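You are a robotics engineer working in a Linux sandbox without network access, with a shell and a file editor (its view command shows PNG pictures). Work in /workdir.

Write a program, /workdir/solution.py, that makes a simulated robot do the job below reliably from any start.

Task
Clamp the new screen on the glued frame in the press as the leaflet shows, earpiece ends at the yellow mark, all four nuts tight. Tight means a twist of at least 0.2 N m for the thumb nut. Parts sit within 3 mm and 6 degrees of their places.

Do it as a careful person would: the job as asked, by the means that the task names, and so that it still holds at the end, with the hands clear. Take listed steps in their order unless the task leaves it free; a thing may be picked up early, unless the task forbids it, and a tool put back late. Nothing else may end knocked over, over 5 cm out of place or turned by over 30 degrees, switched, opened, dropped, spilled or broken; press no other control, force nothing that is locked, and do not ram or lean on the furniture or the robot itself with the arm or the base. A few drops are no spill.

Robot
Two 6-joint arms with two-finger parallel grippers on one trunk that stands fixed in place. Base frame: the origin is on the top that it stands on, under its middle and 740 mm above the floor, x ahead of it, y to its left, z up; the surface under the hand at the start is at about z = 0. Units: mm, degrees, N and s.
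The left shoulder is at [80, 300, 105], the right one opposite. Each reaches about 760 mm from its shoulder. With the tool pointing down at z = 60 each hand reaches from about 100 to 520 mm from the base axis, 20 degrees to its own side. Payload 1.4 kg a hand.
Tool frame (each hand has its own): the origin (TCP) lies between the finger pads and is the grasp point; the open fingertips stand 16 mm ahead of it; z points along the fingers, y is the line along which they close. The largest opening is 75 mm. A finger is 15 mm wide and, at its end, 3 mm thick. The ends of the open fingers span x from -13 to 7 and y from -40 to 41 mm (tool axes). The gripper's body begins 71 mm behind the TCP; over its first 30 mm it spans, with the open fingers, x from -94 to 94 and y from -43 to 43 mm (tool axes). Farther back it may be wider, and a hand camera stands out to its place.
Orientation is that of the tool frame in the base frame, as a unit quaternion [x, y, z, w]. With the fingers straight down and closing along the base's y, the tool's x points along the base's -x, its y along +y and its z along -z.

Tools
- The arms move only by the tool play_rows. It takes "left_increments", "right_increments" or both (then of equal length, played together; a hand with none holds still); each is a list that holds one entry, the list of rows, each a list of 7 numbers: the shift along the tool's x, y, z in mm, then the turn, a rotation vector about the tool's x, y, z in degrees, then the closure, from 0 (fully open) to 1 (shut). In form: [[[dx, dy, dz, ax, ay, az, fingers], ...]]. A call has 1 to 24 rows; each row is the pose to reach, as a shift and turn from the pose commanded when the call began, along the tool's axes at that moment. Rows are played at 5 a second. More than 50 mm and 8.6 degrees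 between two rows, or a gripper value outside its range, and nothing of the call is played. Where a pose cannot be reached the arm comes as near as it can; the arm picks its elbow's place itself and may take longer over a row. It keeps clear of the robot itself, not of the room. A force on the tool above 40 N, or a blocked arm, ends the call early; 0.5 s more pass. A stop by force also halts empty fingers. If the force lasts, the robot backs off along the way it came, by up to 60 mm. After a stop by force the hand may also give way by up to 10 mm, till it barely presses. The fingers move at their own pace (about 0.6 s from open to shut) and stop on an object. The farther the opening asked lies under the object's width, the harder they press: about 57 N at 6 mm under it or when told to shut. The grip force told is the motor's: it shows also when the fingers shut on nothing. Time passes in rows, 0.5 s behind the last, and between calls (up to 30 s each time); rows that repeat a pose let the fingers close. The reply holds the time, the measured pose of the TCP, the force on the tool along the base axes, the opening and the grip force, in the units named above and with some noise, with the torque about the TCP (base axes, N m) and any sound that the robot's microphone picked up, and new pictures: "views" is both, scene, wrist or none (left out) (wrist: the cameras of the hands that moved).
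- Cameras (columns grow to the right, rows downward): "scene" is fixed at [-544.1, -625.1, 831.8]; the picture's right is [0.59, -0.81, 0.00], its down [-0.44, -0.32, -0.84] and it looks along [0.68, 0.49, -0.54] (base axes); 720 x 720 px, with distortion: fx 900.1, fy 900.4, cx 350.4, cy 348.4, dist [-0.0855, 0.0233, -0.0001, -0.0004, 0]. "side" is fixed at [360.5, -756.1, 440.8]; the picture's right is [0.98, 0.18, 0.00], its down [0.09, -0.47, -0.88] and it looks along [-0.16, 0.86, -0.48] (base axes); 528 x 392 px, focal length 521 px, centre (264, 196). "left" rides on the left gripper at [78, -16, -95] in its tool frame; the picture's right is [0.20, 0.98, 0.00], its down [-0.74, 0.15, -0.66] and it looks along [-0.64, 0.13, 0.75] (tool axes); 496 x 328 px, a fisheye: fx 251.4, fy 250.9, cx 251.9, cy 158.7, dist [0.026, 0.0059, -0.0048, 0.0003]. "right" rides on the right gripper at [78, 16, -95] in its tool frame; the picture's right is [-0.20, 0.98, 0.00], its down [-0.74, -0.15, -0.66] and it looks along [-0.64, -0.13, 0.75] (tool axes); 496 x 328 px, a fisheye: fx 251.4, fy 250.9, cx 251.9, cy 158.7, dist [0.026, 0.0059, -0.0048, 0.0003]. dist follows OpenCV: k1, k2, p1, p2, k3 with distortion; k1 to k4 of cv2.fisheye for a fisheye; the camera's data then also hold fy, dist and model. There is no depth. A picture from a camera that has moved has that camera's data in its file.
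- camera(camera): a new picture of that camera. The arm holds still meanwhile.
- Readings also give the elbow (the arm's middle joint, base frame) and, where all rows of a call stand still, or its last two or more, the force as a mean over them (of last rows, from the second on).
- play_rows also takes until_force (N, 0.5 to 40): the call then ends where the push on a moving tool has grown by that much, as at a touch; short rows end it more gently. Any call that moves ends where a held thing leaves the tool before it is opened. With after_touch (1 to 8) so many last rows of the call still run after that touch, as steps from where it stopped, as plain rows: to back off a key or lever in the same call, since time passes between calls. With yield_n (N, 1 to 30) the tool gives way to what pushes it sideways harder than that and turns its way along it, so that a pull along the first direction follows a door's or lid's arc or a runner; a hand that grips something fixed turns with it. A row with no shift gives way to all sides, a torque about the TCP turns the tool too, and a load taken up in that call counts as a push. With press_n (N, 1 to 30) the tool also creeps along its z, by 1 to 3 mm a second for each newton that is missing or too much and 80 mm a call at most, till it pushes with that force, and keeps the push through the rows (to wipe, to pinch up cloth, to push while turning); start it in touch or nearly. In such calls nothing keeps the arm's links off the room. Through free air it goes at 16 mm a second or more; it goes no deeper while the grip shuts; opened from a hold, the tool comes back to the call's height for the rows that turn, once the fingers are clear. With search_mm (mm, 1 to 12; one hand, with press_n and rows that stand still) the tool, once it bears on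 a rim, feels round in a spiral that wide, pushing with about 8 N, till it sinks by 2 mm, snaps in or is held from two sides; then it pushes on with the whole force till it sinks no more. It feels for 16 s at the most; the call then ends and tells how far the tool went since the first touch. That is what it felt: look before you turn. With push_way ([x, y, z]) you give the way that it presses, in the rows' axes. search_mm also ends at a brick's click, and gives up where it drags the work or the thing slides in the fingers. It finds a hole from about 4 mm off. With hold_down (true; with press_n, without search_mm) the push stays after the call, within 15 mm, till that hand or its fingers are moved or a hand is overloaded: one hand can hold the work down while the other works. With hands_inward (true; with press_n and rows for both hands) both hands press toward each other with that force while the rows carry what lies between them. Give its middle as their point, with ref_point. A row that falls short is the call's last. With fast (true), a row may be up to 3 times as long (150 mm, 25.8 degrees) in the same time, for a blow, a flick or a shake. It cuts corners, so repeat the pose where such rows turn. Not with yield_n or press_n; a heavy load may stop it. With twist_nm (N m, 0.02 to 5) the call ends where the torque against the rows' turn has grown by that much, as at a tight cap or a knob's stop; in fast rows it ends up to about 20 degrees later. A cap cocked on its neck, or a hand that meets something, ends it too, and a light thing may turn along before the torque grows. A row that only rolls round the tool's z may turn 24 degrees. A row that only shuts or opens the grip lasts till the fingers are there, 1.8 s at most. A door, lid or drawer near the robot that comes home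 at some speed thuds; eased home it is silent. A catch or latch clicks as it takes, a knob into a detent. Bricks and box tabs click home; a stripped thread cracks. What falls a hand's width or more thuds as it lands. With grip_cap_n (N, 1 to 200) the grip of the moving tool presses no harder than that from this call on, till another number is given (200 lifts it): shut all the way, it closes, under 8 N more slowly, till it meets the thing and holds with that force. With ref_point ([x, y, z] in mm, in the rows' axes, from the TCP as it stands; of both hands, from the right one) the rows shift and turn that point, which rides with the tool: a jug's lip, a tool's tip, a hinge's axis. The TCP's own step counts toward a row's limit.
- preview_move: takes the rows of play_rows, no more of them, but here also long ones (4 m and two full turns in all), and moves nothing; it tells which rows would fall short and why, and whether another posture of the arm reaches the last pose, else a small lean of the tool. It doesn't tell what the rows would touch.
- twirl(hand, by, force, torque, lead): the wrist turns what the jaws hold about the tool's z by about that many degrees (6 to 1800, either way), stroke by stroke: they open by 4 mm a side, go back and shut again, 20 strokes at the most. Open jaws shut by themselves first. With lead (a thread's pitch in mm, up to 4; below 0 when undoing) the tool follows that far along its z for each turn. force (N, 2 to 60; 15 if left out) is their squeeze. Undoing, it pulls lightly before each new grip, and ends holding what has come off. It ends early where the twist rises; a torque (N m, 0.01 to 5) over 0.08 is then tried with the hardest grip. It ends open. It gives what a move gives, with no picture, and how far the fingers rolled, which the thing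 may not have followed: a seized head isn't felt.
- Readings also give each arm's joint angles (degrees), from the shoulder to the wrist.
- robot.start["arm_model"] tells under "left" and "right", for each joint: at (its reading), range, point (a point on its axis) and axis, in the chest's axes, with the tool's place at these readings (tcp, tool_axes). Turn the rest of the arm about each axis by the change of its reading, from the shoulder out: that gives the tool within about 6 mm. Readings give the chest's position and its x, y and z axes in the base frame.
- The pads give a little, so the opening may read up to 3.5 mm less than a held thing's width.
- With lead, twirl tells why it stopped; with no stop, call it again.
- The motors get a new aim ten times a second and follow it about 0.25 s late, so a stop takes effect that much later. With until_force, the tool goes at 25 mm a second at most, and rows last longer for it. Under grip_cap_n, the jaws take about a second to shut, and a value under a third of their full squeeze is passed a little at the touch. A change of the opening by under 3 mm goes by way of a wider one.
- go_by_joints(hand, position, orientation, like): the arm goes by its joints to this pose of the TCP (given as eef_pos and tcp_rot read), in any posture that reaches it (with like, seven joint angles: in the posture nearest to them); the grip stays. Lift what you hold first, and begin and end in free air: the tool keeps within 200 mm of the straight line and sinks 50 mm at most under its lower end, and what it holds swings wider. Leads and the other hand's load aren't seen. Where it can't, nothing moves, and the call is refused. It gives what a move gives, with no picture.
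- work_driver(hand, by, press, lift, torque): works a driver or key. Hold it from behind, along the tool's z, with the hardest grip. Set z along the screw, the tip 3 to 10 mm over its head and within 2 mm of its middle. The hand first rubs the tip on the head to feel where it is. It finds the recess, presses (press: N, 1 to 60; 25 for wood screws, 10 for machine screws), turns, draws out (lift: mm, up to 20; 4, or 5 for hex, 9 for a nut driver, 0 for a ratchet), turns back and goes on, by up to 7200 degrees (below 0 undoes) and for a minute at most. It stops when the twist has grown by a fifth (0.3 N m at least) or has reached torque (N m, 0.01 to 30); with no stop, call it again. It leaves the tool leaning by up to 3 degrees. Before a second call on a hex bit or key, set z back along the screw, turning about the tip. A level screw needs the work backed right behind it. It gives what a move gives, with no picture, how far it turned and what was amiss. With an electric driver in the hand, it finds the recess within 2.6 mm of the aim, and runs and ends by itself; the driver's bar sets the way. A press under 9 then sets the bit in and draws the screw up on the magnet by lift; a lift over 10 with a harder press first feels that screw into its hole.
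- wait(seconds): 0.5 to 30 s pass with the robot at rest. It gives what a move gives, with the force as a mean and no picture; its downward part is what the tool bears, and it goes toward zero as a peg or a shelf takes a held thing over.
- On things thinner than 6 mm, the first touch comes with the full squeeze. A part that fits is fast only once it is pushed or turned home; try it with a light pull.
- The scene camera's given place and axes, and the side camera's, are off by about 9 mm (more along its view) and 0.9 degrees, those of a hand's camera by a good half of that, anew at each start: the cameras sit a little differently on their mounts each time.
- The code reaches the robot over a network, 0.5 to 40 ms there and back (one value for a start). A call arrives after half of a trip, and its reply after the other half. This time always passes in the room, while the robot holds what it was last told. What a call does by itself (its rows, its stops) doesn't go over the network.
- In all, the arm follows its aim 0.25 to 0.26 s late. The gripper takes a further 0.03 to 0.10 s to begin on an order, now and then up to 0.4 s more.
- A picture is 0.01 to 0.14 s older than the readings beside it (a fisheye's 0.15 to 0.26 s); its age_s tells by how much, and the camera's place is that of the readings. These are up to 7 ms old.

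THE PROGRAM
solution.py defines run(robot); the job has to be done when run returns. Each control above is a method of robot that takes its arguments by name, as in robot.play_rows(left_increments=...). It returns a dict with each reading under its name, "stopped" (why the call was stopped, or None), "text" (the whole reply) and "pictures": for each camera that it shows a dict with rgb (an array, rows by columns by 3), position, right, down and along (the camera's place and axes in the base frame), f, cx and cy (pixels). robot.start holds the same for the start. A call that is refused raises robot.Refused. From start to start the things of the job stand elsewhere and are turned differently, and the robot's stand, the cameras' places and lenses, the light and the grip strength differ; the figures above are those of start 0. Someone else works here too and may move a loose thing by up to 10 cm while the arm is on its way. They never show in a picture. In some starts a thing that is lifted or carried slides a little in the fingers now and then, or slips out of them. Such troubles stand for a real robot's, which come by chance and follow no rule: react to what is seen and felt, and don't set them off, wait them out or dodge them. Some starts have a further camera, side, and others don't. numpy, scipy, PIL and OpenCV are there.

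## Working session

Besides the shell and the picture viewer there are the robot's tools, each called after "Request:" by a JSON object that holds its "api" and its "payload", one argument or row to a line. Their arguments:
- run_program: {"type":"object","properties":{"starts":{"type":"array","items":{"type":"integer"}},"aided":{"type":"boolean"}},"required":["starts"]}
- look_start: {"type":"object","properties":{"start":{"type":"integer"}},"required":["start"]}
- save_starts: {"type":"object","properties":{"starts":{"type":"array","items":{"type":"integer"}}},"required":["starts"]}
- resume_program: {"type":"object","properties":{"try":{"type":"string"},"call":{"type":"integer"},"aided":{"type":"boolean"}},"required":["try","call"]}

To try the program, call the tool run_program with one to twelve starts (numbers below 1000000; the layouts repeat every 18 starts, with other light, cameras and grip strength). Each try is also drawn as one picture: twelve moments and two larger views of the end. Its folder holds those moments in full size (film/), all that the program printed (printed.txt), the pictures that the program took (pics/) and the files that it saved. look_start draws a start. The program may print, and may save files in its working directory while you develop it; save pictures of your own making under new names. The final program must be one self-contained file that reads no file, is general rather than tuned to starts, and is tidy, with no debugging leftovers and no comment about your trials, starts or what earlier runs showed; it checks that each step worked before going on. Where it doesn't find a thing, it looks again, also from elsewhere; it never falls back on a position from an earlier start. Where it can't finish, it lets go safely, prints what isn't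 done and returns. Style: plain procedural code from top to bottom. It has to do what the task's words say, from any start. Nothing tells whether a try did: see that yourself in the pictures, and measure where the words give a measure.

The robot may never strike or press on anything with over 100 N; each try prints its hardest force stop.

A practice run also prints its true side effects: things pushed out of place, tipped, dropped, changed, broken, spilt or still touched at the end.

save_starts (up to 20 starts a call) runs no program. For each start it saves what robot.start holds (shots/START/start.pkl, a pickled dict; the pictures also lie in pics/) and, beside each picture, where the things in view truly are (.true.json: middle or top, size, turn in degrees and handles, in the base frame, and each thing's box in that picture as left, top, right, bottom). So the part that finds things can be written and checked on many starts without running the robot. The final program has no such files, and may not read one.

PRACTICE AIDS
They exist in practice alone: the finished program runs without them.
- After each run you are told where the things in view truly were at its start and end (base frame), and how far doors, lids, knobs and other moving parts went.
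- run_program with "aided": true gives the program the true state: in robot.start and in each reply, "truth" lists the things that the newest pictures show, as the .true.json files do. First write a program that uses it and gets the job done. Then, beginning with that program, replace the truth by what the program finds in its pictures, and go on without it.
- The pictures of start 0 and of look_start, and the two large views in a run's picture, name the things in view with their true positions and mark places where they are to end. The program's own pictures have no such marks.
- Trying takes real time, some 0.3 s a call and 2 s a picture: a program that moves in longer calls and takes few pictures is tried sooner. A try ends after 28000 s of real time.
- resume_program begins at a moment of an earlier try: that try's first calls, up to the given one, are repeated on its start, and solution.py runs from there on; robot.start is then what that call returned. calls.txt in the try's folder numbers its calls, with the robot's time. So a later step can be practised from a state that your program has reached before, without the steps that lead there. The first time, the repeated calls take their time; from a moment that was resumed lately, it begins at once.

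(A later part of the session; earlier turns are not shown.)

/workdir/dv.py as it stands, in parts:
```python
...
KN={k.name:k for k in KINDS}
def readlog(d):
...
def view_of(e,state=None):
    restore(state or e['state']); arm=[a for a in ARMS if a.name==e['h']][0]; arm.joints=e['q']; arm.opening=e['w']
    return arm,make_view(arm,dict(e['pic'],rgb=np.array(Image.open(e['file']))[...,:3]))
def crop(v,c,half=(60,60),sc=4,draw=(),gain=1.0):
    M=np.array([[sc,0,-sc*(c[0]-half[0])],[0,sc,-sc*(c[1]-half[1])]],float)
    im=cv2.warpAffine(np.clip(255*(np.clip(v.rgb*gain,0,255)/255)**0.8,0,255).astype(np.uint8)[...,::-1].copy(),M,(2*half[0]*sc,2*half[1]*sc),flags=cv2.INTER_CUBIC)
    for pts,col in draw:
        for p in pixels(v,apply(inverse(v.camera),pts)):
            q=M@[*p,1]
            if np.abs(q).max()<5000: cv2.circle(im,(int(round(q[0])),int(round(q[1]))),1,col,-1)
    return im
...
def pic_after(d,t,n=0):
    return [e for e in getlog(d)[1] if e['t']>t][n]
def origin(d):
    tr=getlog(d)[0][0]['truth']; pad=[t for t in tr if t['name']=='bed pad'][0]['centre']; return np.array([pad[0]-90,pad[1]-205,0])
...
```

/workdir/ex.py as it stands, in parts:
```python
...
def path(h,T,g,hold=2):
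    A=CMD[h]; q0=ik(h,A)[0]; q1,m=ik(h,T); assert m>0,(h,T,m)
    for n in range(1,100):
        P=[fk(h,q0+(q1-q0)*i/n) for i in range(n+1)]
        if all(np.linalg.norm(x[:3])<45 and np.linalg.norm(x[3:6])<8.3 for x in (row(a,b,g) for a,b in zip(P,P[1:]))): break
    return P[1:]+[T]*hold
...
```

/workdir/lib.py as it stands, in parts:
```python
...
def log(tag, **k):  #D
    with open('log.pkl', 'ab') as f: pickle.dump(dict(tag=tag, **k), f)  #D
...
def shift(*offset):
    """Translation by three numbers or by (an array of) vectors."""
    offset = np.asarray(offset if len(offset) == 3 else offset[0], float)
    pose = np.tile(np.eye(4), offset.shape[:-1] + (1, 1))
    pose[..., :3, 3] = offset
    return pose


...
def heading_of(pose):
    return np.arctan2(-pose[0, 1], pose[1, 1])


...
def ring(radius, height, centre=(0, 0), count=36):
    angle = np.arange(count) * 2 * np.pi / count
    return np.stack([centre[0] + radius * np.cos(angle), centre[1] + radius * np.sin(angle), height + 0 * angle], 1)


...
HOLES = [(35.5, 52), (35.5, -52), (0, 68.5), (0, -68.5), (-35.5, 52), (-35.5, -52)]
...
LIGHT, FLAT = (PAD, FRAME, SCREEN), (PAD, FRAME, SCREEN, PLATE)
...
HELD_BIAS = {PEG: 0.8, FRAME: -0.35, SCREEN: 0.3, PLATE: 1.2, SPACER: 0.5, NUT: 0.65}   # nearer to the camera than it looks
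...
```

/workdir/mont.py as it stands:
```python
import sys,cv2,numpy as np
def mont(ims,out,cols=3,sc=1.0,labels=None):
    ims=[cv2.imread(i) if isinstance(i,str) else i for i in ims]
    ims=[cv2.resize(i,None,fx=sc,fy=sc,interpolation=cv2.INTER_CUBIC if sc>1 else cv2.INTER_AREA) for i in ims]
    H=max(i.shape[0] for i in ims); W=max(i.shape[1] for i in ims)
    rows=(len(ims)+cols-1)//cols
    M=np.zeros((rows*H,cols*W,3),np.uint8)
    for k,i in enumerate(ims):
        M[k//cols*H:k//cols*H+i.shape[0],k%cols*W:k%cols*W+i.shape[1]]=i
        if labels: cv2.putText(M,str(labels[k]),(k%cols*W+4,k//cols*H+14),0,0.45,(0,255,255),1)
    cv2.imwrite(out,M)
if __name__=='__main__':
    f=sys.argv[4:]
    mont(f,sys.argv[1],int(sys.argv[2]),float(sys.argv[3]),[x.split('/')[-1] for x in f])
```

```bash
cd /workdir && cat > t114.py <<'E'
from dv import *
import sys
# screen release: last truth before opening, and pegs afterwards
for d in sorted(os.path.basename(p) for p in glob.glob('runs/0[123]*_start*')):
    if not os.path.exists(f'runs/{d}/log.pkl'): continue
    try: L,P=readlog(d); tr=L[0]['truth']; pad=[t for t in tr if t['name']=='bed pad'][0]['centre']; o=np.array([pad[0]-90,pad[1]-205,0])
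    except Exception: continue
    if pad[2]>20: continue
    Q=[e for e in L if e['tag']=='play' and e.get('truth')]
    def g(e,n): return [t for t in e['truth'] if n in t['name']]
    for i in range(1,len(Q)-2):
        a,b=Q[i-1],Q[i]
        s=g(a,'screen')
        if s and 55<a['w']<59 and b['w']>62 and a['h']==b['h'] and np.abs(np.array(s[0]['centre'])-o)[:2].max()<6 and s[0]['centre'][2]<52 and abs(a['T'][2,3]-s[0]['centre'][2])<18:
            pegs=lambda e:[t['tilt'] for t in g(e,'peg') if t['tilt']]
            af=Q[i+2]
            f=lambda e,n:[((np.array(t['centre'])-o).round().astype(int).tolist(),t['tilt'],round(t['yaw'])) for t in g(e,n)]
            print(d,round(a['t']),'tip',round(a['T'][2,3]-16,1),f(a,'screen'),pegs(a),'->',f(af,'screen'),f(af,'frame'),pegs(af))
E
OMP_NUM_THREADS=1 python t114.py 2>&1 | cut -c1-200
```

```text
018_start0 634 tip 37.8 [([1, -1, 41], 1, -90)] [3, 7] -> [([1, -1, 37], 0, -90)] [([2, -1, 34], 0, -90)] [2, 6]
018_start10 516 tip 37.6 [([0, 0, 41], 1, -90)] [7] -> [([0, -1, 37], 0, -90)] [([0, -2, 34], 0, -90)] [6]
018_start12 484 tip 38.1 [([0, -2, 41], 1, -90)] [2, 3] -> [([-1, -2, 38], 3, -90)] [([1, -1, 34], 0, -90)] [1, 3]
018_start15 503 tip 37.9 [([-1, 0, 40], 1, -90)] [3] -> [([-1, 0, 37], 0, -90)] [([0, -1, 34], 0, -90)] [2]
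018_start17 545 tip 38.5 [([0, 0, 41], 1, -90)] [] -> [([-1, 0, 37], 0, -90)] [([-1, 0, 34], 0, -90)] [1]
018_start2 488 tip 38.5 [([-1, -2, 40], 1, -90)] [5] -> [([-1, -2, 38], 1, -91)] [([0, 0, 34], 0, -90)] [4]
018_start3 475 tip 38.6 [([1, -1, 40], 1, -90)] [1, 2, 5] -> [([1, -1, 38], 3, -90)] [([-1, -2, 34], 0, -90)] [1, 2, 5]
018_start5 806 tip 37.5 [([1, 1, 41], 1, -90)] [1, 8, 7, 1] -> [([1, 1, 38], 1, -90)] [([2, -1, 34], 0, -90)] [7, 6, 1]
018_start7 523 tip 38.2 [([-1, -1, 41], 1, -90)] [2] -> [([0, -1, 38], 3, -90)] [([1, -1, 34], 0, -90)] [2]
018_start9 1328 tip 38.8 [([2, 0, 40], 1, -90)] [7, 7] -> [([2, 0, 37], 0, -90)] [([2, -1, 34], 0, -90)] [6, 7]
020_start0 476 tip 38.6 [([1, 0, 40], 0, -90)] [] -> [([1, 0, 37], 0, -90)] [([1, 0, 34], 0, -90)] []
020_start1 491 tip 39.6 [([-1, 0, 40], 0, -90)] [2] -> [([-1, 0, 38], 3, -90)] [([1, 0, 34], 0, -89)] [2]
020_start10 729 tip 38.2 [([0, 0, 41], 0, -90)] [5] -> [([0, 0, 38], 1, -90)] [([0, -2, 34], 0, -90)] [5]
020_start11 586 tip 38.7 [([-1, -1, 42], 0, -90)] [1, 1] -> [([0, -1, 38], 3, -90)] [([1, -1, 34], 0, -90)] [1, 1]
020_start13 878 tip 37.9 [([1, 0, 41], 0, -90)] [] -> [([-1, 0, 37], 0, -90)] [([-1, 1, 34], 0, -90)] [1]
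020_start15 517 tip 37.9 [([0, 1, 40], 0, -90)] [] -> [([0, 0, 37], 0, -90)] [([0, -1, 34], 0, -90)] []
020_start16 1003 tip 36.8 [([0, 3, 41], 0, -90)] [7, 7, 6, 90] -> [([-1, 1, 37], 0, -88)] [([-1, 1, 34], 0, -88)] [90]
020_start4 583 tip 38.4 [([0, 0, 40], 0, -90)] [6, 90] -> [([0, 0, 37], 0, -88)] [([0, -1, 34], 0, -88)] [1, 6, 90]
020_start6 667 tip 38.3 [([1, 1, 40], 0, -90)] [1] -> [([0, -1, 37], 0, -90)] [([1, 0, 34], 0, -90)] []
020_start6 733 tip 9.8 [([0, -1, 37], 0, -90)] [] -> [([0, -1, 37], 0, -90)] [([1, 0, 34], 0, -90)] []
020_start8 482 tip 38.8 [([0, 1, 40], 0, -90)] [13, 1] -> [([0, 1, 38], 1, -90)] [([-1, -1, 34], 0, -90)] [13, 1]
020_start8 642 tip 6.1 [([0, 1, 38], 1, -90)] [13] -> [([0, 1, 38], 1, -90)] [([-1, -1, 34], 0, -90)] [13]
020_start9 597 tip 38.3 [([1, 1, 41], 0, -90)] [4, 1, 1] -> [([1, 1, 38], 3, -90)] [([-1, 2, 34], 0, -90)] [4, 1]
021_start10 493 tip 42.2 [([0, 2, 45], 0, -90)] [] -> [([0, 0, 37], 0, -90)] [([-1, -1, 34], 0, -90)] []
021_start12 518 tip 43.9 [([0, 0, 47], 0, -90)] [] -> [([0, 0, 37], 0, -90)] [([0, 0, 34], 0, -90)] []
021_start16 490 tip 44.3 [([0, 1, 47], 0, -90)] [] -> [([0, 0, 37], 0, -90)] [([0, -1, 34], 0, -90)] []
021_start17 507 tip 42.0 [([0, 1, 45], 0, -90)] [] -> [([0, 0, 37], 0, -90)] [([0, -1, 34], 0, -90)] []
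021_start2 477 tip 43.2 [([0, 0, 46], 0, -90)] [] -> [([0, 0, 37], 0, -90)] [([0, -1, 34], 0, -90)] []
021_start3 464 tip 42.3 [([-1, 0, 45], 0, -90)] [] -> [([-1, 0, 37], 0, -90)] [([0, 0, 34], 0, -90)] []
021_start4 657 tip 40.9 [([-1, 0, 44], 0, -90)] [] -> [([0, 0, 37], 0, -90)] [([0, -1, 34], 0, -90)] []
021_start5 504 tip 43.0 [([0, 0, 45], 0, -90)] [] -> [([0, 0, 37], 0, -90)] [([1, -1, 34], 0, -90)] []
021_start7 578 tip 43.1 [([1, 0, 46], 0, -90)] [] -> [([1, 0, 37], 0, -90)] [([1, 0, 34], 0, -90)] []
021_start8 519 tip 41.7 [([0, 0, 45], 0, -90)] [] -> [([0, 0, 37], 0, -90)] [([0, 1, 34], 0, -90)] []
021_start9 792 tip 41.4 [([-1, 0, 44], 0, -90)] [] -> [([-1, 0, 37], 0, -90)] [([0, -1, 34], 0, -90)] []
023_start2 549 tip 41.1 [([0, 0, 44], 0, -90)] [19, 90] -> [([1, 6, 38], 1, -90)] [([0, 2, 34], 0, -90)] [20, 90]
023_start21 596 tip 42.7 [([0, 2, 45], 0, -90)] [] -> [([0, 0, 37], 0, -90)] [([-1, 0, 34], 0, -90)] []
023_start22 604 tip 42.0 [([-1, 2, 45], 0, -90)] [2, 1] -> [([-1, -2, 37], 0, -90)] [([-1, -1, 34], 0, -90)] [2, 1]
023_start25 482 tip 41.8 [([0, 1, 45], 0, -90)] [] -> [([0, -1, 37], 0, -90)] [([0, -1, 34], 0, -90)] []
023_start27 655 tip 42.4 [([0, 0, 45], 0, -90)] [1] -> [([-1, -1, 37], 0, -90)] [([-1, -1, 34], 0, -90)] [1]
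023_start28 534 tip 42.4 [([0, 1, 45], 1, -90)] [] -> [([0, -1, 37], 0, -91)] [([-1, -1, 34], 0, -90)] []
023_start30 629 tip 41.3 [([1, 1, 44], 0, -90)] [] -> [([1, -1, 37], 0, -90)] [([1, 0, 34], 0, -90)] []
023_start34 495 tip 44.2 [([-1, 2, 45], 0, -90)] [8] -> [([-1, 1, 37], 0, -90)] [([0, 2, 34], 0, -90)] [8]
023_start35 502 tip 42.1 [([0, 0, 45], 0, -90)] [1] -> [([0, 0, 37], 0, -90)] [([0, -1, 34], 0, -90)] [1]
030_start2 527 tip 42.3 [([-1, -1, 44], 0, -90)] [] -> [([-1, -1, 37], 0, -90)] [([-1, -1, 34], 0, -90)] []
030_start20 508 tip 41.6 [([0, -2, 44], 0, -91)] [] -> [([-1, 1, 37], 0, -90)] [([-1, 0, 34], 0, -90)] [17]
030_start23 541 tip 42.2 [([-1, -1, 44], 0, -90)] [4] -> [([-1, -1, 37], 0, -91)] [([-1, 0, 34], 0, -91)] [4]
030_start32 1215 tip 41.9 [([-1, 0, 44], 0, -91)] [1] -> [([-1, 0, 37], 0, -90)] [([-1, 0, 34], 0, -90)] [1]
030_start41 668 tip 40.2 [([-1, 0, 44], 1, -90)] [] -> [([-1, 0, 37], 0, -90)] [([0, -1, 34], 0, -90)] []
030_start68 1241 tip 44.0 [([-2, 1, 45], 0, -91)] [] -> [([0, 1, 37], 0, -90)] [([0, 1, 34], 0, -90)] [18]
```

```bash
cd /workdir && cat > t115.py <<'E'
from dv import *
import sys
# flat parts just before release: believed pose against truth
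for d in sorted(os.path.basename(p) for p in glob.glob('runs/0[23]*_start*')):
    if d[:3] not in sys.argv[1:] or not os.path.exists(f'runs/{d}/log.pkl'): continue
    try: L,P=readlog(d); o=origin(d) if 0 else None; tr=L[0]['truth']; pad=[t for t in tr if t['name']=='bed pad'][0]['centre']; o=np.array([pad[0]-90,pad[1]-205,0])
    except Exception: continue
    held=None; prev=None; out=''
    for e in L:
        if e['tag']=='pic':
            held=e['held'] and (e['held'][0],e['held'][1])
        if e['tag']=='play':
            if prev is not None and held and KN[held[0]] in FLAT and 55<prev['w']<59 and e['w']>62 and np.abs(prev['T'][:2,3]).max()<40:
                k=KN[held[0]]; H=prev['T']@shift(HELD_BIAS.get(k,0),0,0)@held[1]
                t=[t for t in prev['truth'] if t['name']==held[0]]
                yaw=(np.degrees(heading_of(H))+90)%180-90
                out+=f" | {held[0].split()[-1][:3]} {prev['h'][0]} {H[:2,3].round(1)} y{yaw:+.1f}"+(f" T{(np.array(t[0]['centre'])-o)[:2].round().astype(int)} {(t[0]['yaw']+180)%180-90:+.0f}" if t else '')
                held=None
            prev=e
    print(d[:3]+d[9:],out)
E
OMP_NUM_THREADS=1 python t115.py 021 023 025 027 030 2>&1 | cut -c1-220
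```

```text
02110  | pad l [-0.9 -0.6] y-0.3 T[-1 -1] +0 | fra l [-0.8 -0.2] y-0.2 T[-1 -1] +0 | scr l [-1.   0.4] y-0.0 T[0 2] +0 | pla r [0.  0.2] y+0.1 T[0 1] +0
02112  | pad l [-0.2  0.3] y+0.0 T[0 0] +0 | fra l [-0.7 -0.8] y-0.0 T[-1 -1] +0 | scr l [0.5 0.4] y+0.1 T[0 0] +0 | pla r [-0.3  0. ] y-0.1 T[-1  0] +0
02114 
02116  | pad l [-0.5  1.1] y-0.2 T[0 1] +0 | fra l [ 0.1 -0.5] y-0.4 T[ 0 -1] +0 | scr l [-0.6  0. ] y-0.2 T[0 1] +0 | pla r [ 0.3 -0.1] y+0.0 T[1 0] +0
02117  | pad l [-0.   0.8] y+0.1 T[0 0] +0 | fra l [ 0.2 -0.7] y-0.2 T[ 0 -2] +0 | scr l [-0.   0.8] y-0.0 T[0 1] +0 | pla r [-0.7  0.2] y+0.3 T[0 0] +0
0212  | pad l [-0.9 -0.3] y-0.2 T[0 0] +0 | fra l [-0.4 -0.6] y+0.2 T[ 0 -1] +0 | scr l [ 0.1 -0.7] y-0.2 T[0 0] +0
0213  | pad l [0.6 0.2] y+0.1 T[1 0] +0 | fra l [-0.7  0.2] y-0.0 T[0 0] +0 | scr l [-1.1  0.4] y+0.1 T[-1  0] +0 | pla r [ 0.6 -0.4] y+0.2 T[ 1 -1] +0
0214  | pad l [ 0.5 -0.7] y+0.3 T[ 0 -2] +0 | fra l [-0.7 -0.4] y+0.2 T[-1 -1] +0 | scr l [-1.1 -0.4] y-0.0 T[-1  0] +0 | pla r [-0.3 -1.4] y+0.1 T[ 0 -2] +0
0215  | pad l [ 0.5 -0.4] y-0.4 T[ 1 -1] +0 | fra l [ 1.1 -1. ] y+0.0 T[ 1 -1] +0 | scr l [0.7 1.1] y+0.1 T[0 0] +0 | pla l [-0.1 -1. ] y-0.3 T[ 0 -2] +0
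0217  | pad l [ 0.  -0.1] y-0.2 T[ 0 -1] +0 | fra l [ 0.5 -0.8] y-0.0 T[ 0 -1] +0 | scr l [-0.  -0.9] y-0.1 T[1 0] +0 | pla r [ 0.4 -0.2] y+0.2 T[1 0] +0
0218  | pad l [ 0.3 -0.7] y+0.1 T[0 0] +0 | fra l [-0.7 -0.6] y+0.0 T[0 1] +0 | scr l [-0.6  0.2] y-0.1 T[0 0] +0 | pla r [-0.   0.9] y+0.2 T[0 1] +0
0219  | pad l [-0.5  0.1] y-0.2 T[0 0] +0 | fra l [-0.6 -0.5] y-0.4 T[ 0 -1] +0 | scr l [-0.6 -0.7] y-0.2 T[-1  0] +0 | pla r [ 0.4 -0.1] y+0.1 T[ 0 -1] +0
02314 
0232  | pad l [ 0.5 -0.4] y-0.0 T[ 1 -1] +0 | fra l [ 0.2 -1. ] y-0.1 T[ 1 -1] +0 | scr l [0.1 0.3] y-0.2 T[0 0] +0
02321  | pad l [0.1 0.4] y-0.0 T[0 1] +0 | fra l [-0.6 -3.5] y+0.2 T[0 0] +0 | scr l [-0.3  0.1] y-0.1 T[0 2] +0 | pla r [-0.6  0.7] y+0.0 T[0 0] +0
02322  | pad l [0.1 0.8] y+0.2 T[-1 -1] +0 | fra l [-0.  0.] y+0.1 T[-1 -2] +0 | scr l [-1.2  0.2] y+0.1 T[-1  2] +0 | pla r [ 0.9 -0.1] y-0.2 T[1 0] +0
02323  | pad l [ 0.2 -0.2] y+0.2 T[-1 -2] +0 | fra l [-1.2 -0.8] y+0.3 T[-2 -2] +0
02325  | pad l [-0.4 -0.7] y+0.0 T[0 0] +0 | fra l [-0.1 -0.3] y-0.0 T[ 0 -1] +0 | scr l [-0.8 -0.3] y-0.1 T[0 1] +0 | pla r [ 0.2 -0.2] y+0.2 T[0 1] +0
02327  | pad l [0.7 0.7] y+0.2 T[ 0 -1] +0 | fra l [-0.9 -0.9] y-0.0 T[-1 -2] +0 | scr l [-0.6 -0.2] y+0.1 T[0 0] +0 | pla r [0.3 0.4] y+0.1 T[1 0] +0
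02328  | pad l [-0.4 -0.7] y-0.0 T[ 0 -2] +0 | fra l [-0.2 -0.1] y-0.2 T[-1 -1] +0 | scr l [-0.1  2.1] y-0.2 T[0 1] +0 | pla r [-1.2 -0.3] y+0.1 T[-1  0] +0
02330  | pad l [ 0.2 -0.7] y-0.2 T[ 0 -1] +0 | fra l [ 0.7 -1.1] y-0.1 T[ 1 -1] +0 | scr l [0.1 0.3] y-0.2 T[1 1] +0 | pla r [ 1.4 -2.1] y-0.1 T[ 1 -1] +0
02332 
02334  | pad l [ 0.3 -0.3] y-0.1 T[ 0 -1] +0 | fra l [-0.8 -0.9] y+0.1 T[ 0 -2] +0 | scr l [-0.3  1.4] y-0.1 T[-1  2] +0 | pla r [-0.8 -0.3] y+0.3 T[0 0] +0
02335  | pad l [-0.1 -0.4] y-0.2 T[ 0 -2] +0 | fra l [-0.1 -0.3] y+0.1 T[ 0 -1] +0 | scr l [0.3 0.1] y-0.1 T[0 0] +0 | pla r [ 0.1 -0.3] y+0.2 T[0 1] +0
0250 
0251 
02510 
02511 
02512 
02515 
02516 
02517 
0252 
0253 
0255 
0258 
0270  | pad l [ 0.1 -0.3] y-0.8 T[0 0] -1 | pad l [-0.7 -2.2] y+0.2 T[ 0 -1] +0 | pad l [0.7 2. ] y-0.4 T[1 1] +0 | pad l [-0. -0.] y-0.1 T[1 0] +0 | pad l [-1.6 -1.3] y-0.7 T[-1 -1] -1 | pad l [-0.3 -0.8] y-0.3 T[ 1 -1]
0271  | pad l [-0.1 -2.3] y-0.2 T[-1 -4] +0 | pad l [-0.7  5. ] y+0.7 T[-1  0] +0 | pad l [ 0.6 -0.8] y-0.2 T[ 0 -1] -1 | pad l [-0.4 -0. ] y+0.0 T[-1 -1] +0 | pad l [-0.2  0.1] y+0.4 T[-1 -2] +0
02710  | pad l [ 0.4 -0.1] y+0.3 T[ 1 -1] +0 | pad l [-0.3  1.4] y-0.2 T[1 1] +0 | pad l [ 0.4 -1.1] y+0.4 T[1 0] +0 | pad l [-0.2 -0.4] y+0.2 T[1 0] +0 | fra l [-0.9 -1.2] y+0.0 T[-2 -2] +0 | fra l [-0.8 -0.9] y-0.2 T[1
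02712  | pad l [-0.6 -0.7] y-0.1 T[-1  0] +0 | pad l [-0.  -0.6] y+0.1 T[1 1] +0
02715  | pad l [-0.2  0.5] y+0.0 T[0 0] +0 | pad l [-0.1  0.2] y+0.1 T[1 1] +0 | pad l [-0.9 -0.5] y-0.4 T[0 0] +0 | pad l [ 0.6 -0.9] y+0.0 T[ 1 -1] +0 | pad l [0.2 0.2] y-0.4 T[1 1] +0 | pad l [0.4 1.3] y+0.1 T[1 1] +0
02717  | pad l [0.4 1.8] y+0.0 T[1 1] +0 | pad l [-0.8 -2.9] y-0.1 T[ 1 -1] +0 | pad l [-0.5 -0. ] y-0.2 T[1 0] +0 | pad l [-2.1 -0.4] y+0.2 T[0 0] +1 | pad l [-0.8 -1.9] y-0.7 T[ 1 -1] +0 | pad l [-0.9  0.2] y-0.4 T[0 0
0272  | pad l [ 3.7 -5.8] y-0.8 T[ 3 -8] -1
0273  | pad l [0.2 1.3] y+0.7 T[-1  0] +0 | pad l [0.2 0.5] y-0.7 T[-1  0] +0 | pad l [0.1 0.3] y-0.1 T[0 1] +0 | pad l [-1.7 -2.2] y+0.2 T[-1 -2] +0 | pad l [0.6 0.3] y-0.3 T[1 1] +0 | pad l [-1.3 -1.1] y+0.4 T[-1  0] +
0275  | pad l [-0.1  1.3] y+0.2 T[-1  0] +0 | pad l [1.2 0.7] y+0.6 T[ 0 -1] +0 | pad l [1.2 1.3] y-0.3 T[0 0] -1 | pad l [1.6 1.5] y+0.8 T[1 0] +0 | pad l [1.9 2.3] y+0.8 T[1 1] +0 | pad l [0.2 0.6] y+0.1 T[-1  0] +0 | 
03014 
0302  | pad l [0.1 0.5] y-0.2 T[-1 -1] +0 | fra l [-0.2 -0.1] y+0.3 T[-1 -1] +0 | scr l [-0.3  0.8] y-0.1 T[-1 -1] +0 | pla r [-0.4  0.3] y+0.2 T[-1  0] +0
03020  | pad l [1. 0.] y-0.3 T[ 1 -1] +0 | fra l [-0.4 -0.1] y-0.2 T[-1 -1] +0 | scr l [ 0.1 -0.7] y-0.4 T[ 0 -2] -1 | pla r [-0.  -0.2] y-0.1 T[ 1 -1] +0
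03023  | pad l [ 0.2 -0.1] y-0.2 T[ 0 -1] +0 | fra l [-1.1  0.7] y-0.1 T[-2  0] +0 | scr l [-0.1  0.1] y-0.2 T[-1 -1] +0 | pla l [0.4 0.1] y+0.3 T[ 0 -2] +0
03032  | pad l [0.7 0.2] y-0.4 T[-1  0] -1 | fra l [-0.2  0.1] y-0.1 T[-1  0] +0 | scr l [-0.3  0.1] y-0.2 T[-1  0] -1 | pla r [-0.3 -0.2] y-0.2 T[ 1 -1] +0
03041  | pad l [0.3 0.2] y-0.3 T[ 0 -1] +0 | fra l [ 0.3 -0.4] y-0.1 T[ 0 -1] +0 | scr l [-0.4 -0.3] y-0.1 T[-1  0] +0 | pla l [-1.3 -1.1] y-0.1 T[-1 -2] +0
03050 
03068  | pad l [-0.8 -0.1] y-0.2 T[-1  1] +0 | fra l [-0.2 -0.3] y-0.1 T[-2  0] +0 | scr l [-0.2  0.4] y-0.4 T[-2  1] -1 | pla r [-0.4 -0.6] y+0.2 T[ 1 -1] +0
```

```bash
cd /workdir && ls old; sed -n '/^POKE/,/^def sits_at/p' old/src_ctx9/f_handling.py | cut -c1-200; cat src/g_nuts.py
```

```text
ex.py
explore_lib.py
kin.py
src_ctx10
src_ctx3
src_ctx5
src_ctx7
src_ctx8
src_ctx9
t1.py
t10.py
t11.py
t12.py
t13.py
t14.py
t15.py
t16.py
t2.py
t3.py
t4.py
t5.py
t6.py
t7.py
t8.py
t9.py
vis.py
POKE = np.array([7, 3, 1.5, 0, -2, -4, -6])
FLAT = (PAD, FRAME, SCREEN, PLATE)
GUIDED = FLAT[:3]   # these are let go between the tips of the pegs; pushed down, they would lever pegs out


def poke(robot, arm, seat, aim, heights):
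    """Lift the held part a little and bring it down through these heights, with the joints' friction taken up before.

    The aim, the heights and the place that it gives, where the part came to rest, count from the seat.
    """
    line = joints_for(arm, holding_at(arm, shift(aim) @ seat, heights))
    lead = FRICTION_LAG * np.sign(line[-1] - line[0])
    rows = [raised(arm, arm.joints, 4) - lead, line[0] - 2 * lead, line[0] - lead, line + lead]
    play(robot, arm, np.vstack(rows) + arm.droop)
    return held_pose(arm)[:3, 3] - seat[:3, 3]


def nestle(robot, arm, seat):
    """Bring a flat part down midway between the pegs. False where it does not get there."""
    entry, drift = ENTRY[arm.held.kind], np.zeros(3)
    rest, beyond = (entry - 5, 0) if arm.held.kind in GUIDED else (0, 3)

    def miss(height, depth):
        heights = height + depth + np.append(POKE + 6, -np.arange(2, depth + 1, 2))
        return poke(robot, arm, seat, drift, heights) - height * UP

    for attempt in range(4):
        observe(robot, arm)
        for height in (entry + 4, entry + 2, entry + 2)[attempt > 0:]:   # rehearsals in the air
            off = miss(height, 0)
            drift -= 0.8 * np.clip(off, -3, 3)
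            note('  rehearsed', off, drift)  #D
            if height < entry + 3 and np.linalg.norm(off * [1, 1, 0.4]) < 0.7:
                break
        off = miss(rest - beyond, 2 * beyond) - beyond * UP
        note('  nestled', off, drift, arm.force)  #D
        if off[2] < 2.5 and (np.linalg.norm(off[:2]) < 1.3 + 0.2 * attempt or off[2] + rest < entry - 7):
            return True
        withdraw(robot, arm, 12)
    return False


def push_home(robot, arm, seat):
    """Push a part that has entered down to its seat. False where it stays well above it."""
    for depth in (2.5, 8):
        slide(robot, arm, holding_at(arm, seat, -depth), 4.0)
        height = held_pose(arm)[2, 3] - seat[2, 3]
        note('  pushed', height, arm.force)  #D
        if height < 1.8:
            break
    return height < (8 if arm.held.kind in (SPACER, BAR) else 3.5)   # these drop the rest of the way by themselves


def insert(robot, arm, seat, finish):
    """Feel for the hole or stud with short pokes, each where it most likely is after the misses so far.

    finish(robot, arm, seat) takes a part on from where it has entered, and tells whether that went well.
    """
    kind, entry, lean = arm.held.kind, ENTRY[arm.held.kind], tool_pose(arm)[:2, 2]
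    spots = np.stack(np.meshgrid(*[np.arange(-7, 7.1, 0.2)] * 2, indexing='ij'), -1)
    chance = 1 / (1 + ((spots - (spots @ lean)[..., None] * lean) ** 2).sum(2) / 3) ** 3   # less sure along the lean
    drift, catch, misses = np.zeros(3), 0.7 if kind is PEG else 1.3, [-0.6]
    for attempt in range(20):
        aim = np.append(spots[np.unravel_index(np.argmax(cv2.GaussianBlur(chance, (0, 0), 3)), chance.shape)], 0)
        if attempt % 5 == 0:
            if attempt:
                slide(robot, arm, holding_at(arm, seat, entry + 12))
            observe(robot, arm)
            rehearsal = poke(robot, arm, seat, aim + drift, entry + 9 + POKE) - (entry + 3) * UP
            drift += 0.8 * np.clip(aim - rehearsal, -3, 3)
            drift[2] = min(drift[2], -0.25 * attempt)
            note('  rehearsed', rehearsal)  #D
        landing = poke(robot, arm, seat, aim + drift, entry + POKE) - entry * UP
        note('  poke', aim, landing, drift, arm.force)  #D
        if landing[2] < (max(-2.1, np.median(misses) - 0.6) if kind is NUT else -2.1):
            if finish(robot, arm, shift(*landing[:2], 0) @ seat):
                return True
            slide(robot, arm, holding_at(arm, shift(*landing[:2], 0) @ seat, entry + 5), 5.0)
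        drift[:2] += 0.6 * np.clip(aim - landing, -2, 2)[:2]
        misses.append(landing[2])
        chance *= 1 - 0.85 * np.exp(-(np.linalg.norm(spots - landing[:2], axis=2) / catch) ** 3)
    return False


def sits_at(kind, goal, views, unseen):


# ---------------------------------------------------------------- the nuts

NUT_TRAVEL = 5.6     # turns, and mm, from where a nut takes its thread to where it meets the spacer
NUT_OPENING = 42.0
TIGHT = 0.42         # N m as read; of this the wrist's own friction is up to 0.1


def swing(robot, arm, middle, grasp, start, end, **options):
    """Turn the tool about the vertical through a point, from one heading to another."""
    line = joints_for(arm, shift(middle) @ turn('z', np.linspace(start, end, int(abs(end - start) / 0.13) + 2)) @ grasp)
    return play(robot, arm, line[1:] + arm.droop + FRICTION_LAG * np.tanh(np.diff(line, axis=0) / 0.002), **options)


def stroke_costs(arm, middle, grasp, headings, maps):
    poses = shift(middle) @ turn('z', headings) @ grasp
    return np.where(joint_room(joints_for(arm, poses)) > 3, pose_costs(arm, poses, NUT_OPENING, maps, 20), np.inf)


def thread_on(robot, arm, seat):
    """Turn the held nut, resting on the tip of its stud, on to the thread, and try it with a light pull."""
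    grasp, middle, start = inverse(in_hand(arm.held)), seat[:3, 3], heading_of(seat)
    headings = start - np.radians(np.arange(0, 240, 4))
    blocked = np.append(stroke_costs(arm, middle + 4 * UP, grasp, headings, obstacle_maps()) > 14, True)
    end = headings[np.argmax(blocked[1:])]
    nut, arm.held = arm.held, None   # should the arm stop now, the nut is to stay on its stud
    swing(robot, arm, middle + UP, grasp, start, end)
    height = (tool_pose(arm) @ in_hand(nut))[2, 3]
    line, lead = line_to(arm, shift(*middle[:2], height + 6) @ turn('z', end) @ grasp, 2.0)
    play(robot, arm, line + lead)
    arm.held, nut.turns = nut, (start - end) / (2 * np.pi)
    note('  threaded', np.degrees(start - end), height, held_pose(arm)[2, 3] - height, arm.force, arm.opening)  #D
    if held_pose(arm)[2, 3] < height + 1.6 and height < middle[2] + NUT_TRAVEL:
        return True
    if slide(robot, arm, shift(middle + 13 * UP) @ turn('z', end) @ grasp, 3.0)[2] > 5:
        return True
    swing(robot, arm, middle + 13 * UP, grasp, end, start)
    return False


def plan_strokes(nut):
    """The arm, the grasp and the first and last heading of the longest stroke that can be made on a nut."""
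    maps, middle, strokes = obstacle_maps(nut), nut.pose[:3, 3], []
    for arm, tilt in product(ARMS, (8, 15, 22, 29, 36)):
        grasp, outward = pinch(0, tilt, NUT.half, -3), middle - foot_of(arm)[:3, 3]
        headings = np.arctan2(outward[1], outward[0]) + np.radians(np.arange(180, -181, -4))
        usable = stroke_costs(arm, middle, grasp, headings, maps) < 7
        for run in np.split(np.arange(len(headings)), np.flatnonzero(np.diff(usable)) + 1):
            if usable[run[0]] and len(run) > 8:
                at_hand = np.abs(arm.command - mirrored(arm, PARKED)).max() > 0.01
                strokes.append((len(run) + 15 * at_hand - abs(tilt - 15) / 3, arm, grasp, *headings[run[[0, -1]]]))
    if not strokes:
        raise Setback('neither hand can turn one of the nuts')
    return max(strokes, key=lambda stroke: stroke[0])[1:]


def screw(robot, arm, middle, grasp, start, end):
    """Turn a gripped nut clockwise toward a heading: briskly while it runs free, else in small steps till it is tight.

    Gives the heading that was reached, and whether the nut is tight.
    """
    heading, torques = start, []
    while heading > end + 0.01:
        if len(torques) >= 2 and max(torques[-2:]) < 0.15:
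            stopped = swing(robot, arm, middle, grasp, heading, end, twist_nm=0.12, may_stop=True)['stopped']
            turned = heading_of(turn('z', -(heading + end) / 2) @ tool_pose(arm) @ inverse(grasp))
            heading, torques = (heading + end) / 2 + turned if stopped else end, []
        else:
            step = 0.1 if torques and 0.15 < torques[-1] < TIGHT - 0.1 else 0.05
            swing(robot, arm, middle, grasp, heading, heading - step)
            heading, torques = heading - step, torques + [arm.torque[2]]
        note('    screw', np.degrees(start - heading), arm.torque[2], np.degrees(arm.command - arm.joints)[5], arm.force, arm.opening)  #D
        if torques and (torques[-1] > TIGHT + 0.15 or sum(torques[-3:]) > 3 * TIGHT):   # a single reading is noisy
            return heading, True
    return heading, False


def run_down(robot, nut, turns):
    """Turn a nut, stroke by stroke, till it has made so many turns in all or is tight. Tells whether it is tight."""
    def middle():
        return nut.pose[:3, 3] + max(0, NUT_TRAVEL - nut.turns) * UP

    arm, grasp, start, end = plan_strokes(nut)
    note('nut', arm.name, nut.pose[:2, 3], nut.turns, turns, np.degrees(start - end), np.degrees(np.arccos(-grasp[2, 2])))  #D
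    if not hover(robot, arm, shift(middle()) @ turn('z', start) @ grasp, closure_for(NUT_OPENING)):
        raise Setback('the hand cannot get at one of the nuts')
    observe(robot, arm)
    while True:
        slide(robot, arm, shift(middle()) @ turn('z', start) @ grasp)
        set_jaws(robot, arm, 0)
        if not grips(arm, NUT):
            TABLE.placed.remove(nut)
            raise Setback('one of the nuts is not on its stud')
        heading, tight = screw(robot, arm, middle(), grasp, start, max(end, start - 2 * np.pi * max(turns - nut.turns, 0.04)))
        nut.turns += (start - heading) / (2 * np.pi)
        set_jaws(robot, arm, NUT_OPENING)
        if tight or nut.turns > turns - 0.1:
            withdraw(robot, arm, 30)
            return tight
        swing(robot, arm, middle(), grasp, heading, start)


def tighten(robot):
    """One round over the nuts, crosswise, so that the bars come down evenly. Tells whether all were tight as found."""
    nuts = [part for goal in NUT.goals for part in TABLE.placed if part.pose is goal]
    turns = max(NUT_TRAVEL - 0.6, min(nut.turns for nut in nuts) + 0.6)
    before = [nut.turns for nut in nuts]
    tight = [run_down(robot, nut, turns) for nut in nuts]
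    note('round', tight, np.array([nut.turns for nut in nuts]))  #D
    return all(tight) and max(nut.turns - earlier for nut, earlier in zip(nuts, before)) < 25 / 360
```

```bash
cd /workdir && sed -n '/^def take_bearings/,/^def calibrate_arm/p' src/b_vision.py; grep -n "^def " src/b_vision.py src/d_parts.py
```

```text
def take_bearings(view, spread=3.0, reaches=(6, 4, 3, 2), least=25):
    """Correct the camera's pose in a view, and the arm's error model, by what the view shows of the station."""
    arm = view.arm
    fit = fit_station(view, modelled_pose(arm, view.joints, arm.error), spread, reaches)
    good = fit.matched >= least and fit.share > 0.55
    if good:
        add_sight(arm, view.joints, fit)
    view.camera = true_pose(arm, view.joints) @ arm.mount
    view.fit = fit  #D
    return good


def calibrate_arm(arm, views):
src/b_vision.py:13:def pixels(view, points):
src/b_vision.py:21:def rays(view, spots):
src/b_vision.py:31:def on_level(view, spots, height):
src/b_vision.py:37:def in_mask(mask, spots):
src/b_vision.py:42:def sample_line(corners, step, closed=True):
src/b_vision.py:53:def finger_edge(arm, side, opening):
src/b_vision.py:57:def blank_out(view, mask, polygon, grow):
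src/b_vision.py:65:def make_view(arm, picture):
src/b_vision.py:89:def raise_map(heights, points, top=None):
src/b_vision.py:99:def height_at(heights, points):
src/b_vision.py:104:def widened(heights, margin):
src/b_vision.py:109:def hidden(view, points):
src/b_vision.py:119:def ring(radius, height, centre=(0, 0), count=36):
src/b_vision.py:124:def lathe(*profile, centre=(0, 0)):
src/b_vision.py:129:def oblong(half_x, half_y, height, centre=(0, 0), rounding=0.0):
src/b_vision.py:137:def slab(half_x, half_y, bottom, top, centre=(0, 0), rounding=0.0):
src/b_vision.py:141:def outline(points, eye):
src/b_vision.py:150:def find_edges(view, spots, normals, reach, cue):
src/b_vision.py:168:def fit_pose(guess, spread, views, to_camera, edges, reaches, slack=0.05, whole=False):
src/b_vision.py:216:def ramp(value, low, high):
src/b_vision.py:220:def bright(rgb):
src/b_vision.py:224:def dark(rgb):
src/b_vision.py:228:def any_change(profiles):
src/b_vision.py:233:def shares(rgb):
src/b_vision.py:239:def yellow(rgb):
src/b_vision.py:244:def crimson(rgb):
src/b_vision.py:250:def ruddy(rgb):
src/b_vision.py:255:def orange(rgb):
src/b_vision.py:260:def brassy(rgb):
src/b_vision.py:267:def burnished(rgb):
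src/b_vision.py:273:def gleaming(rgb):
src/b_vision.py:278:def azure(rgb):
src/b_vision.py:283:def grassy(rgb):
src/b_vision.py:288:def white(rgb):
src/b_vision.py:292:def pale(rgb):
src/b_vision.py:297:def paler(rgb):
src/b_vision.py:310:def station_edges(view, transform):
src/b_vision.py:318:def fit_station(view, tool, spread, reaches):
src/b_vision.py:324:def blobs(likeness, least):
src/b_vision.py:330:def spot_press(view):
src/b_vision.py:343:def calibrate_mount(arm, views):
src/b_vision.py:353:def new_arm(name, side):
src/b_vision.py:361:def add_sight(arm, joints, fit):
src/b_vision.py:371:def take_bearings(view, spread=3.0, reaches=(6, 4, 3, 2), least=25):
src/b_vision.py:383:def calibrate_arm(arm, views):
src/d_parts.py:9:def patch(half_x, half_y, height, centre=(0, 0)):
src/d_parts.py:14:def round_kind(name, cue, body, bore, stem=(0, 0), edge=None):
src/d_parts.py:23:def long_kind(name, cue, width, length, height, rounding, marks=(), bores=()):
src/d_parts.py:58:def solid(part):
src/d_parts.py:62:def enter_part(heights, part):
src/d_parts.py:73:def floor_map(without=None):
src/d_parts.py:84:def table_map(without=None):
src/d_parts.py:95:def nut_edges(eye, step):
src/d_parts.py:115:def part_edges(kind, view, transform):
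src/d_parts.py:128:def mean_colour(cue, points, view):
src/d_parts.py:135:def colour_match(kind, pose, views):
src/d_parts.py:157:def views_of(point, views, most):
src/d_parts.py:166:def resting_poses(kind, place, heading, floor):
src/d_parts.py:195:def fit_part(kind, pose, spread, views, reaches):
src/d_parts.py:211:def along_sight(point, height, view):
src/d_parts.py:217:def best_fit(kind, point, heading, views, floor, reaches=(7, 5, 3, 2)):
src/d_parts.py:242:def convincing(fit, floor, least):
src/d_parts.py:250:def close_fit(part, views):
src/d_parts.py:259:def top_view(views, cues, lift, floor, grid):
src/d_parts.py:275:def likely_places(kind, colours, grid, cell):
src/d_parts.py:296:def overlaps(part, other):
src/d_parts.py:302:def free_goals(kind):
src/d_parts.py:307:def find_parts(views):
src/d_parts.py:328:def find_leaflet(views):
```

```bash
cd /workdir && sed -n '60,200p' dv.py | head -12; cat > t116.py <<'E'
from dv import *
ims=[]
for d,t in (('030_start20',511),('030_start68',1244),('030_start20',578),('030_start2',529)):
    e=pic_after(d,t); arm,v=view_of(e); print(d,e['t'])
    ims.append(crop(v,(248,164),(248,164),1,[(np.vstack([ring(3,48,h,8) for h in HOLES]),(0,255,0))]))
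mont(ims,'v/a.png',2,1.5)
E
OMP_NUM_THREADS=1 python t116.py; python fin.py $(cd runs; ls -d 021_* 023_* 025_*) 2>/dev/null | grep -v "^  " | cut -c1-150
```

```text
        if name: print(d,e['t'],truth(d,e,name))
        return arm,v
    def save(s,cols=3,out='v/a.png'): mont(s.ims,out,cols,1,s.lab)
030_start20 511.6
030_start68 1245.0
030_start20 579.2
030_start2 530.5
021_start10 pad:0 0 0 0 0 0 | frame:0 0 0 0 0 0 | scree:0 0 0 0 0 0 | end 0 0 0 0 0 0
021_start12 pad:0 0 0 0 0 0 | frame:0 0 0 0 0 0 | scree:0 0 0 0 0 0 | end 0 0 0 0 0 0
021_start14  | end 0 0 0 0 - 0
021_start16 pad:0 0 0 0 0 0 | frame:0 0 0 0 0 0 | scree:0 0 0 0 0 0 | end 0 0 0 0 0 0
021_start17 pad:0 0 0 0 0 0 | frame:0 0 0 0 0 0 | scree:0 0 0 0 0 0 | end 0 0 0 0 0 0
021_start2 pad:0 0 0 0 0 0 | frame:0 0 0 0 0 0 | scree:0 0 0 0 0 0 | end 0 0 0 0 0 0
021_start3 pad:0 0 0 0 0 0 | frame:0 0 0 0 0 0 | scree:0 0 0 0 0 0 | end 0 0 0 0 0 0
021_start4 pad:0 0 0 0 0 0 | frame:0 0 0 0 0 0 | scree:0 0 0 0 0 0 | end 0 0 0 4 0 0
021_start5 pad:0 0 0 0 0 0 | frame:0 0 0 0 0 0 | scree:0 0 0 0 0 0 | end 0 0 0 3 0 0
021_start7 pad:0 0 0 0 0 0 | frame:0 0 0 0 0 0 | scree:0 0 0 0 0 0 | end 1 0 0 0 0 0
021_start8 pad:0 0 0 0 0 0 | frame:0 0 0 0 0 0 | scree:0 0 0 0 0 0 | end 0 0 0 0 0 0
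021_start9 pad:0 0 0 0 0 0 | frame:0 0 0 0 0 0 | scree:0 0 0 0 0 0 | end 0 0 0 0 0 0
023_start14  | end 0 0 0 0 - 0
023_start2 pad:0 0 19 0 90 0 | frame:0 0 19 0 90 0 | end 0 0 20 0 90 0
023_start21 pad:0 0 0 0 0 0 | frame:0 0 0 0 0 0 | scree:0 0 0 0 0 0 | plate:0 0 0 0 0 0 | bar:0 0 0 0 0 0 | space:0 0 0 0 0 0 | nut:0 0 0 0 0 0 | end 
023_start22 pad:0 0 0 0 0 0 | frame:0 0 0 2 0 1 | scree:0 0 0 2 0 1 | plate:0 0 0 2 0 0 | bar:0 0 0 2 0 0 | space:0 0 0 2 0 0 | nut:0 0 0 0 0 0 | end 
023_start23 pad:0 0 0 0 0 0 | frame:3 70 11 90 0 0 | end 3 70 11 90 0 0
023_start25 pad:0 0 0 0 0 0 | frame:0 0 0 0 0 0 | scree:0 0 0 0 0 0 | plate:0 0 2 0 0 0 | bar:0 0 1 0 0 0 | space:0 0 1 0 0 0 | nut:0 0 0 0 0 0 | end 
023_start27 pad:0 0 0 0 0 0 | frame:0 0 0 1 0 0 | scree:0 0 0 1 0 0 | plate:0 0 0 1 0 0 | bar:0 0 0 0 0 0 | space:0 0 0 0 0 0 | nut:0 0 0 0 0 0 | end 
023_start28 pad:0 0 0 0 0 0 | frame:0 0 0 0 0 0 | scree:0 0 0 0 0 0 | plate:0 0 0 0 0 0 | bar:0 0 0 1 0 0 | space:0 0 0 0 0 0 | end 0 0 0 0 0 0
023_start30 pad:0 0 0 0 0 0 | frame:0 0 0 0 0 0 | scree:0 0 0 0 0 0 | plate:2 0 0 0 0 0 | bar:1 0 0 0 0 0 | space:0 0 0 0 0 0 | nut:0 0 0 0 0 0 | end 
023_start32  | end 0 0 0 0 - 0
023_start34 pad:0 0 8 0 0 0 | frame:0 0 8 0 0 0 | scree:0 0 8 0 0 0 | plate:0 0 8 0 0 0 | bar:0 0 8 0 0 0 | space:0 0 7 0 0 0 | nut:0 0 5 0 0 0 | end 
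023_start35 pad:0 0 0 0 0 0 | frame:0 0 0 1 0 0 | scree:0 0 0 0 0 0 | plate:0 0 0 0 0 0 | bar:0 0 0 0 0 0 | space:0 0 0 0 0 0 | nut:0 0 0 0 0 0 | end 
025_start0  | end 0 0 0 0 0 0
025_start1  | end 0 0 0 0 0 0
025_start10  | end 0 0 0 0 0 0
025_start11  | end 0 0 0 0 0 0
025_start12  | end 0 0 0 0 0 0
025_start15  | end 0 0 0 0 0 0
025_start16  | end 0 0 0 0 0 0
025_start17  | end 0 0 0 0 0 0
025_start2  | end 0 0 0 0 0 0
025_start3  | end 0 0 0 0 0 0
025_start5  | end 0 0 0 0 0 0
025_start8  | end 0 0 0 0 0 0
```

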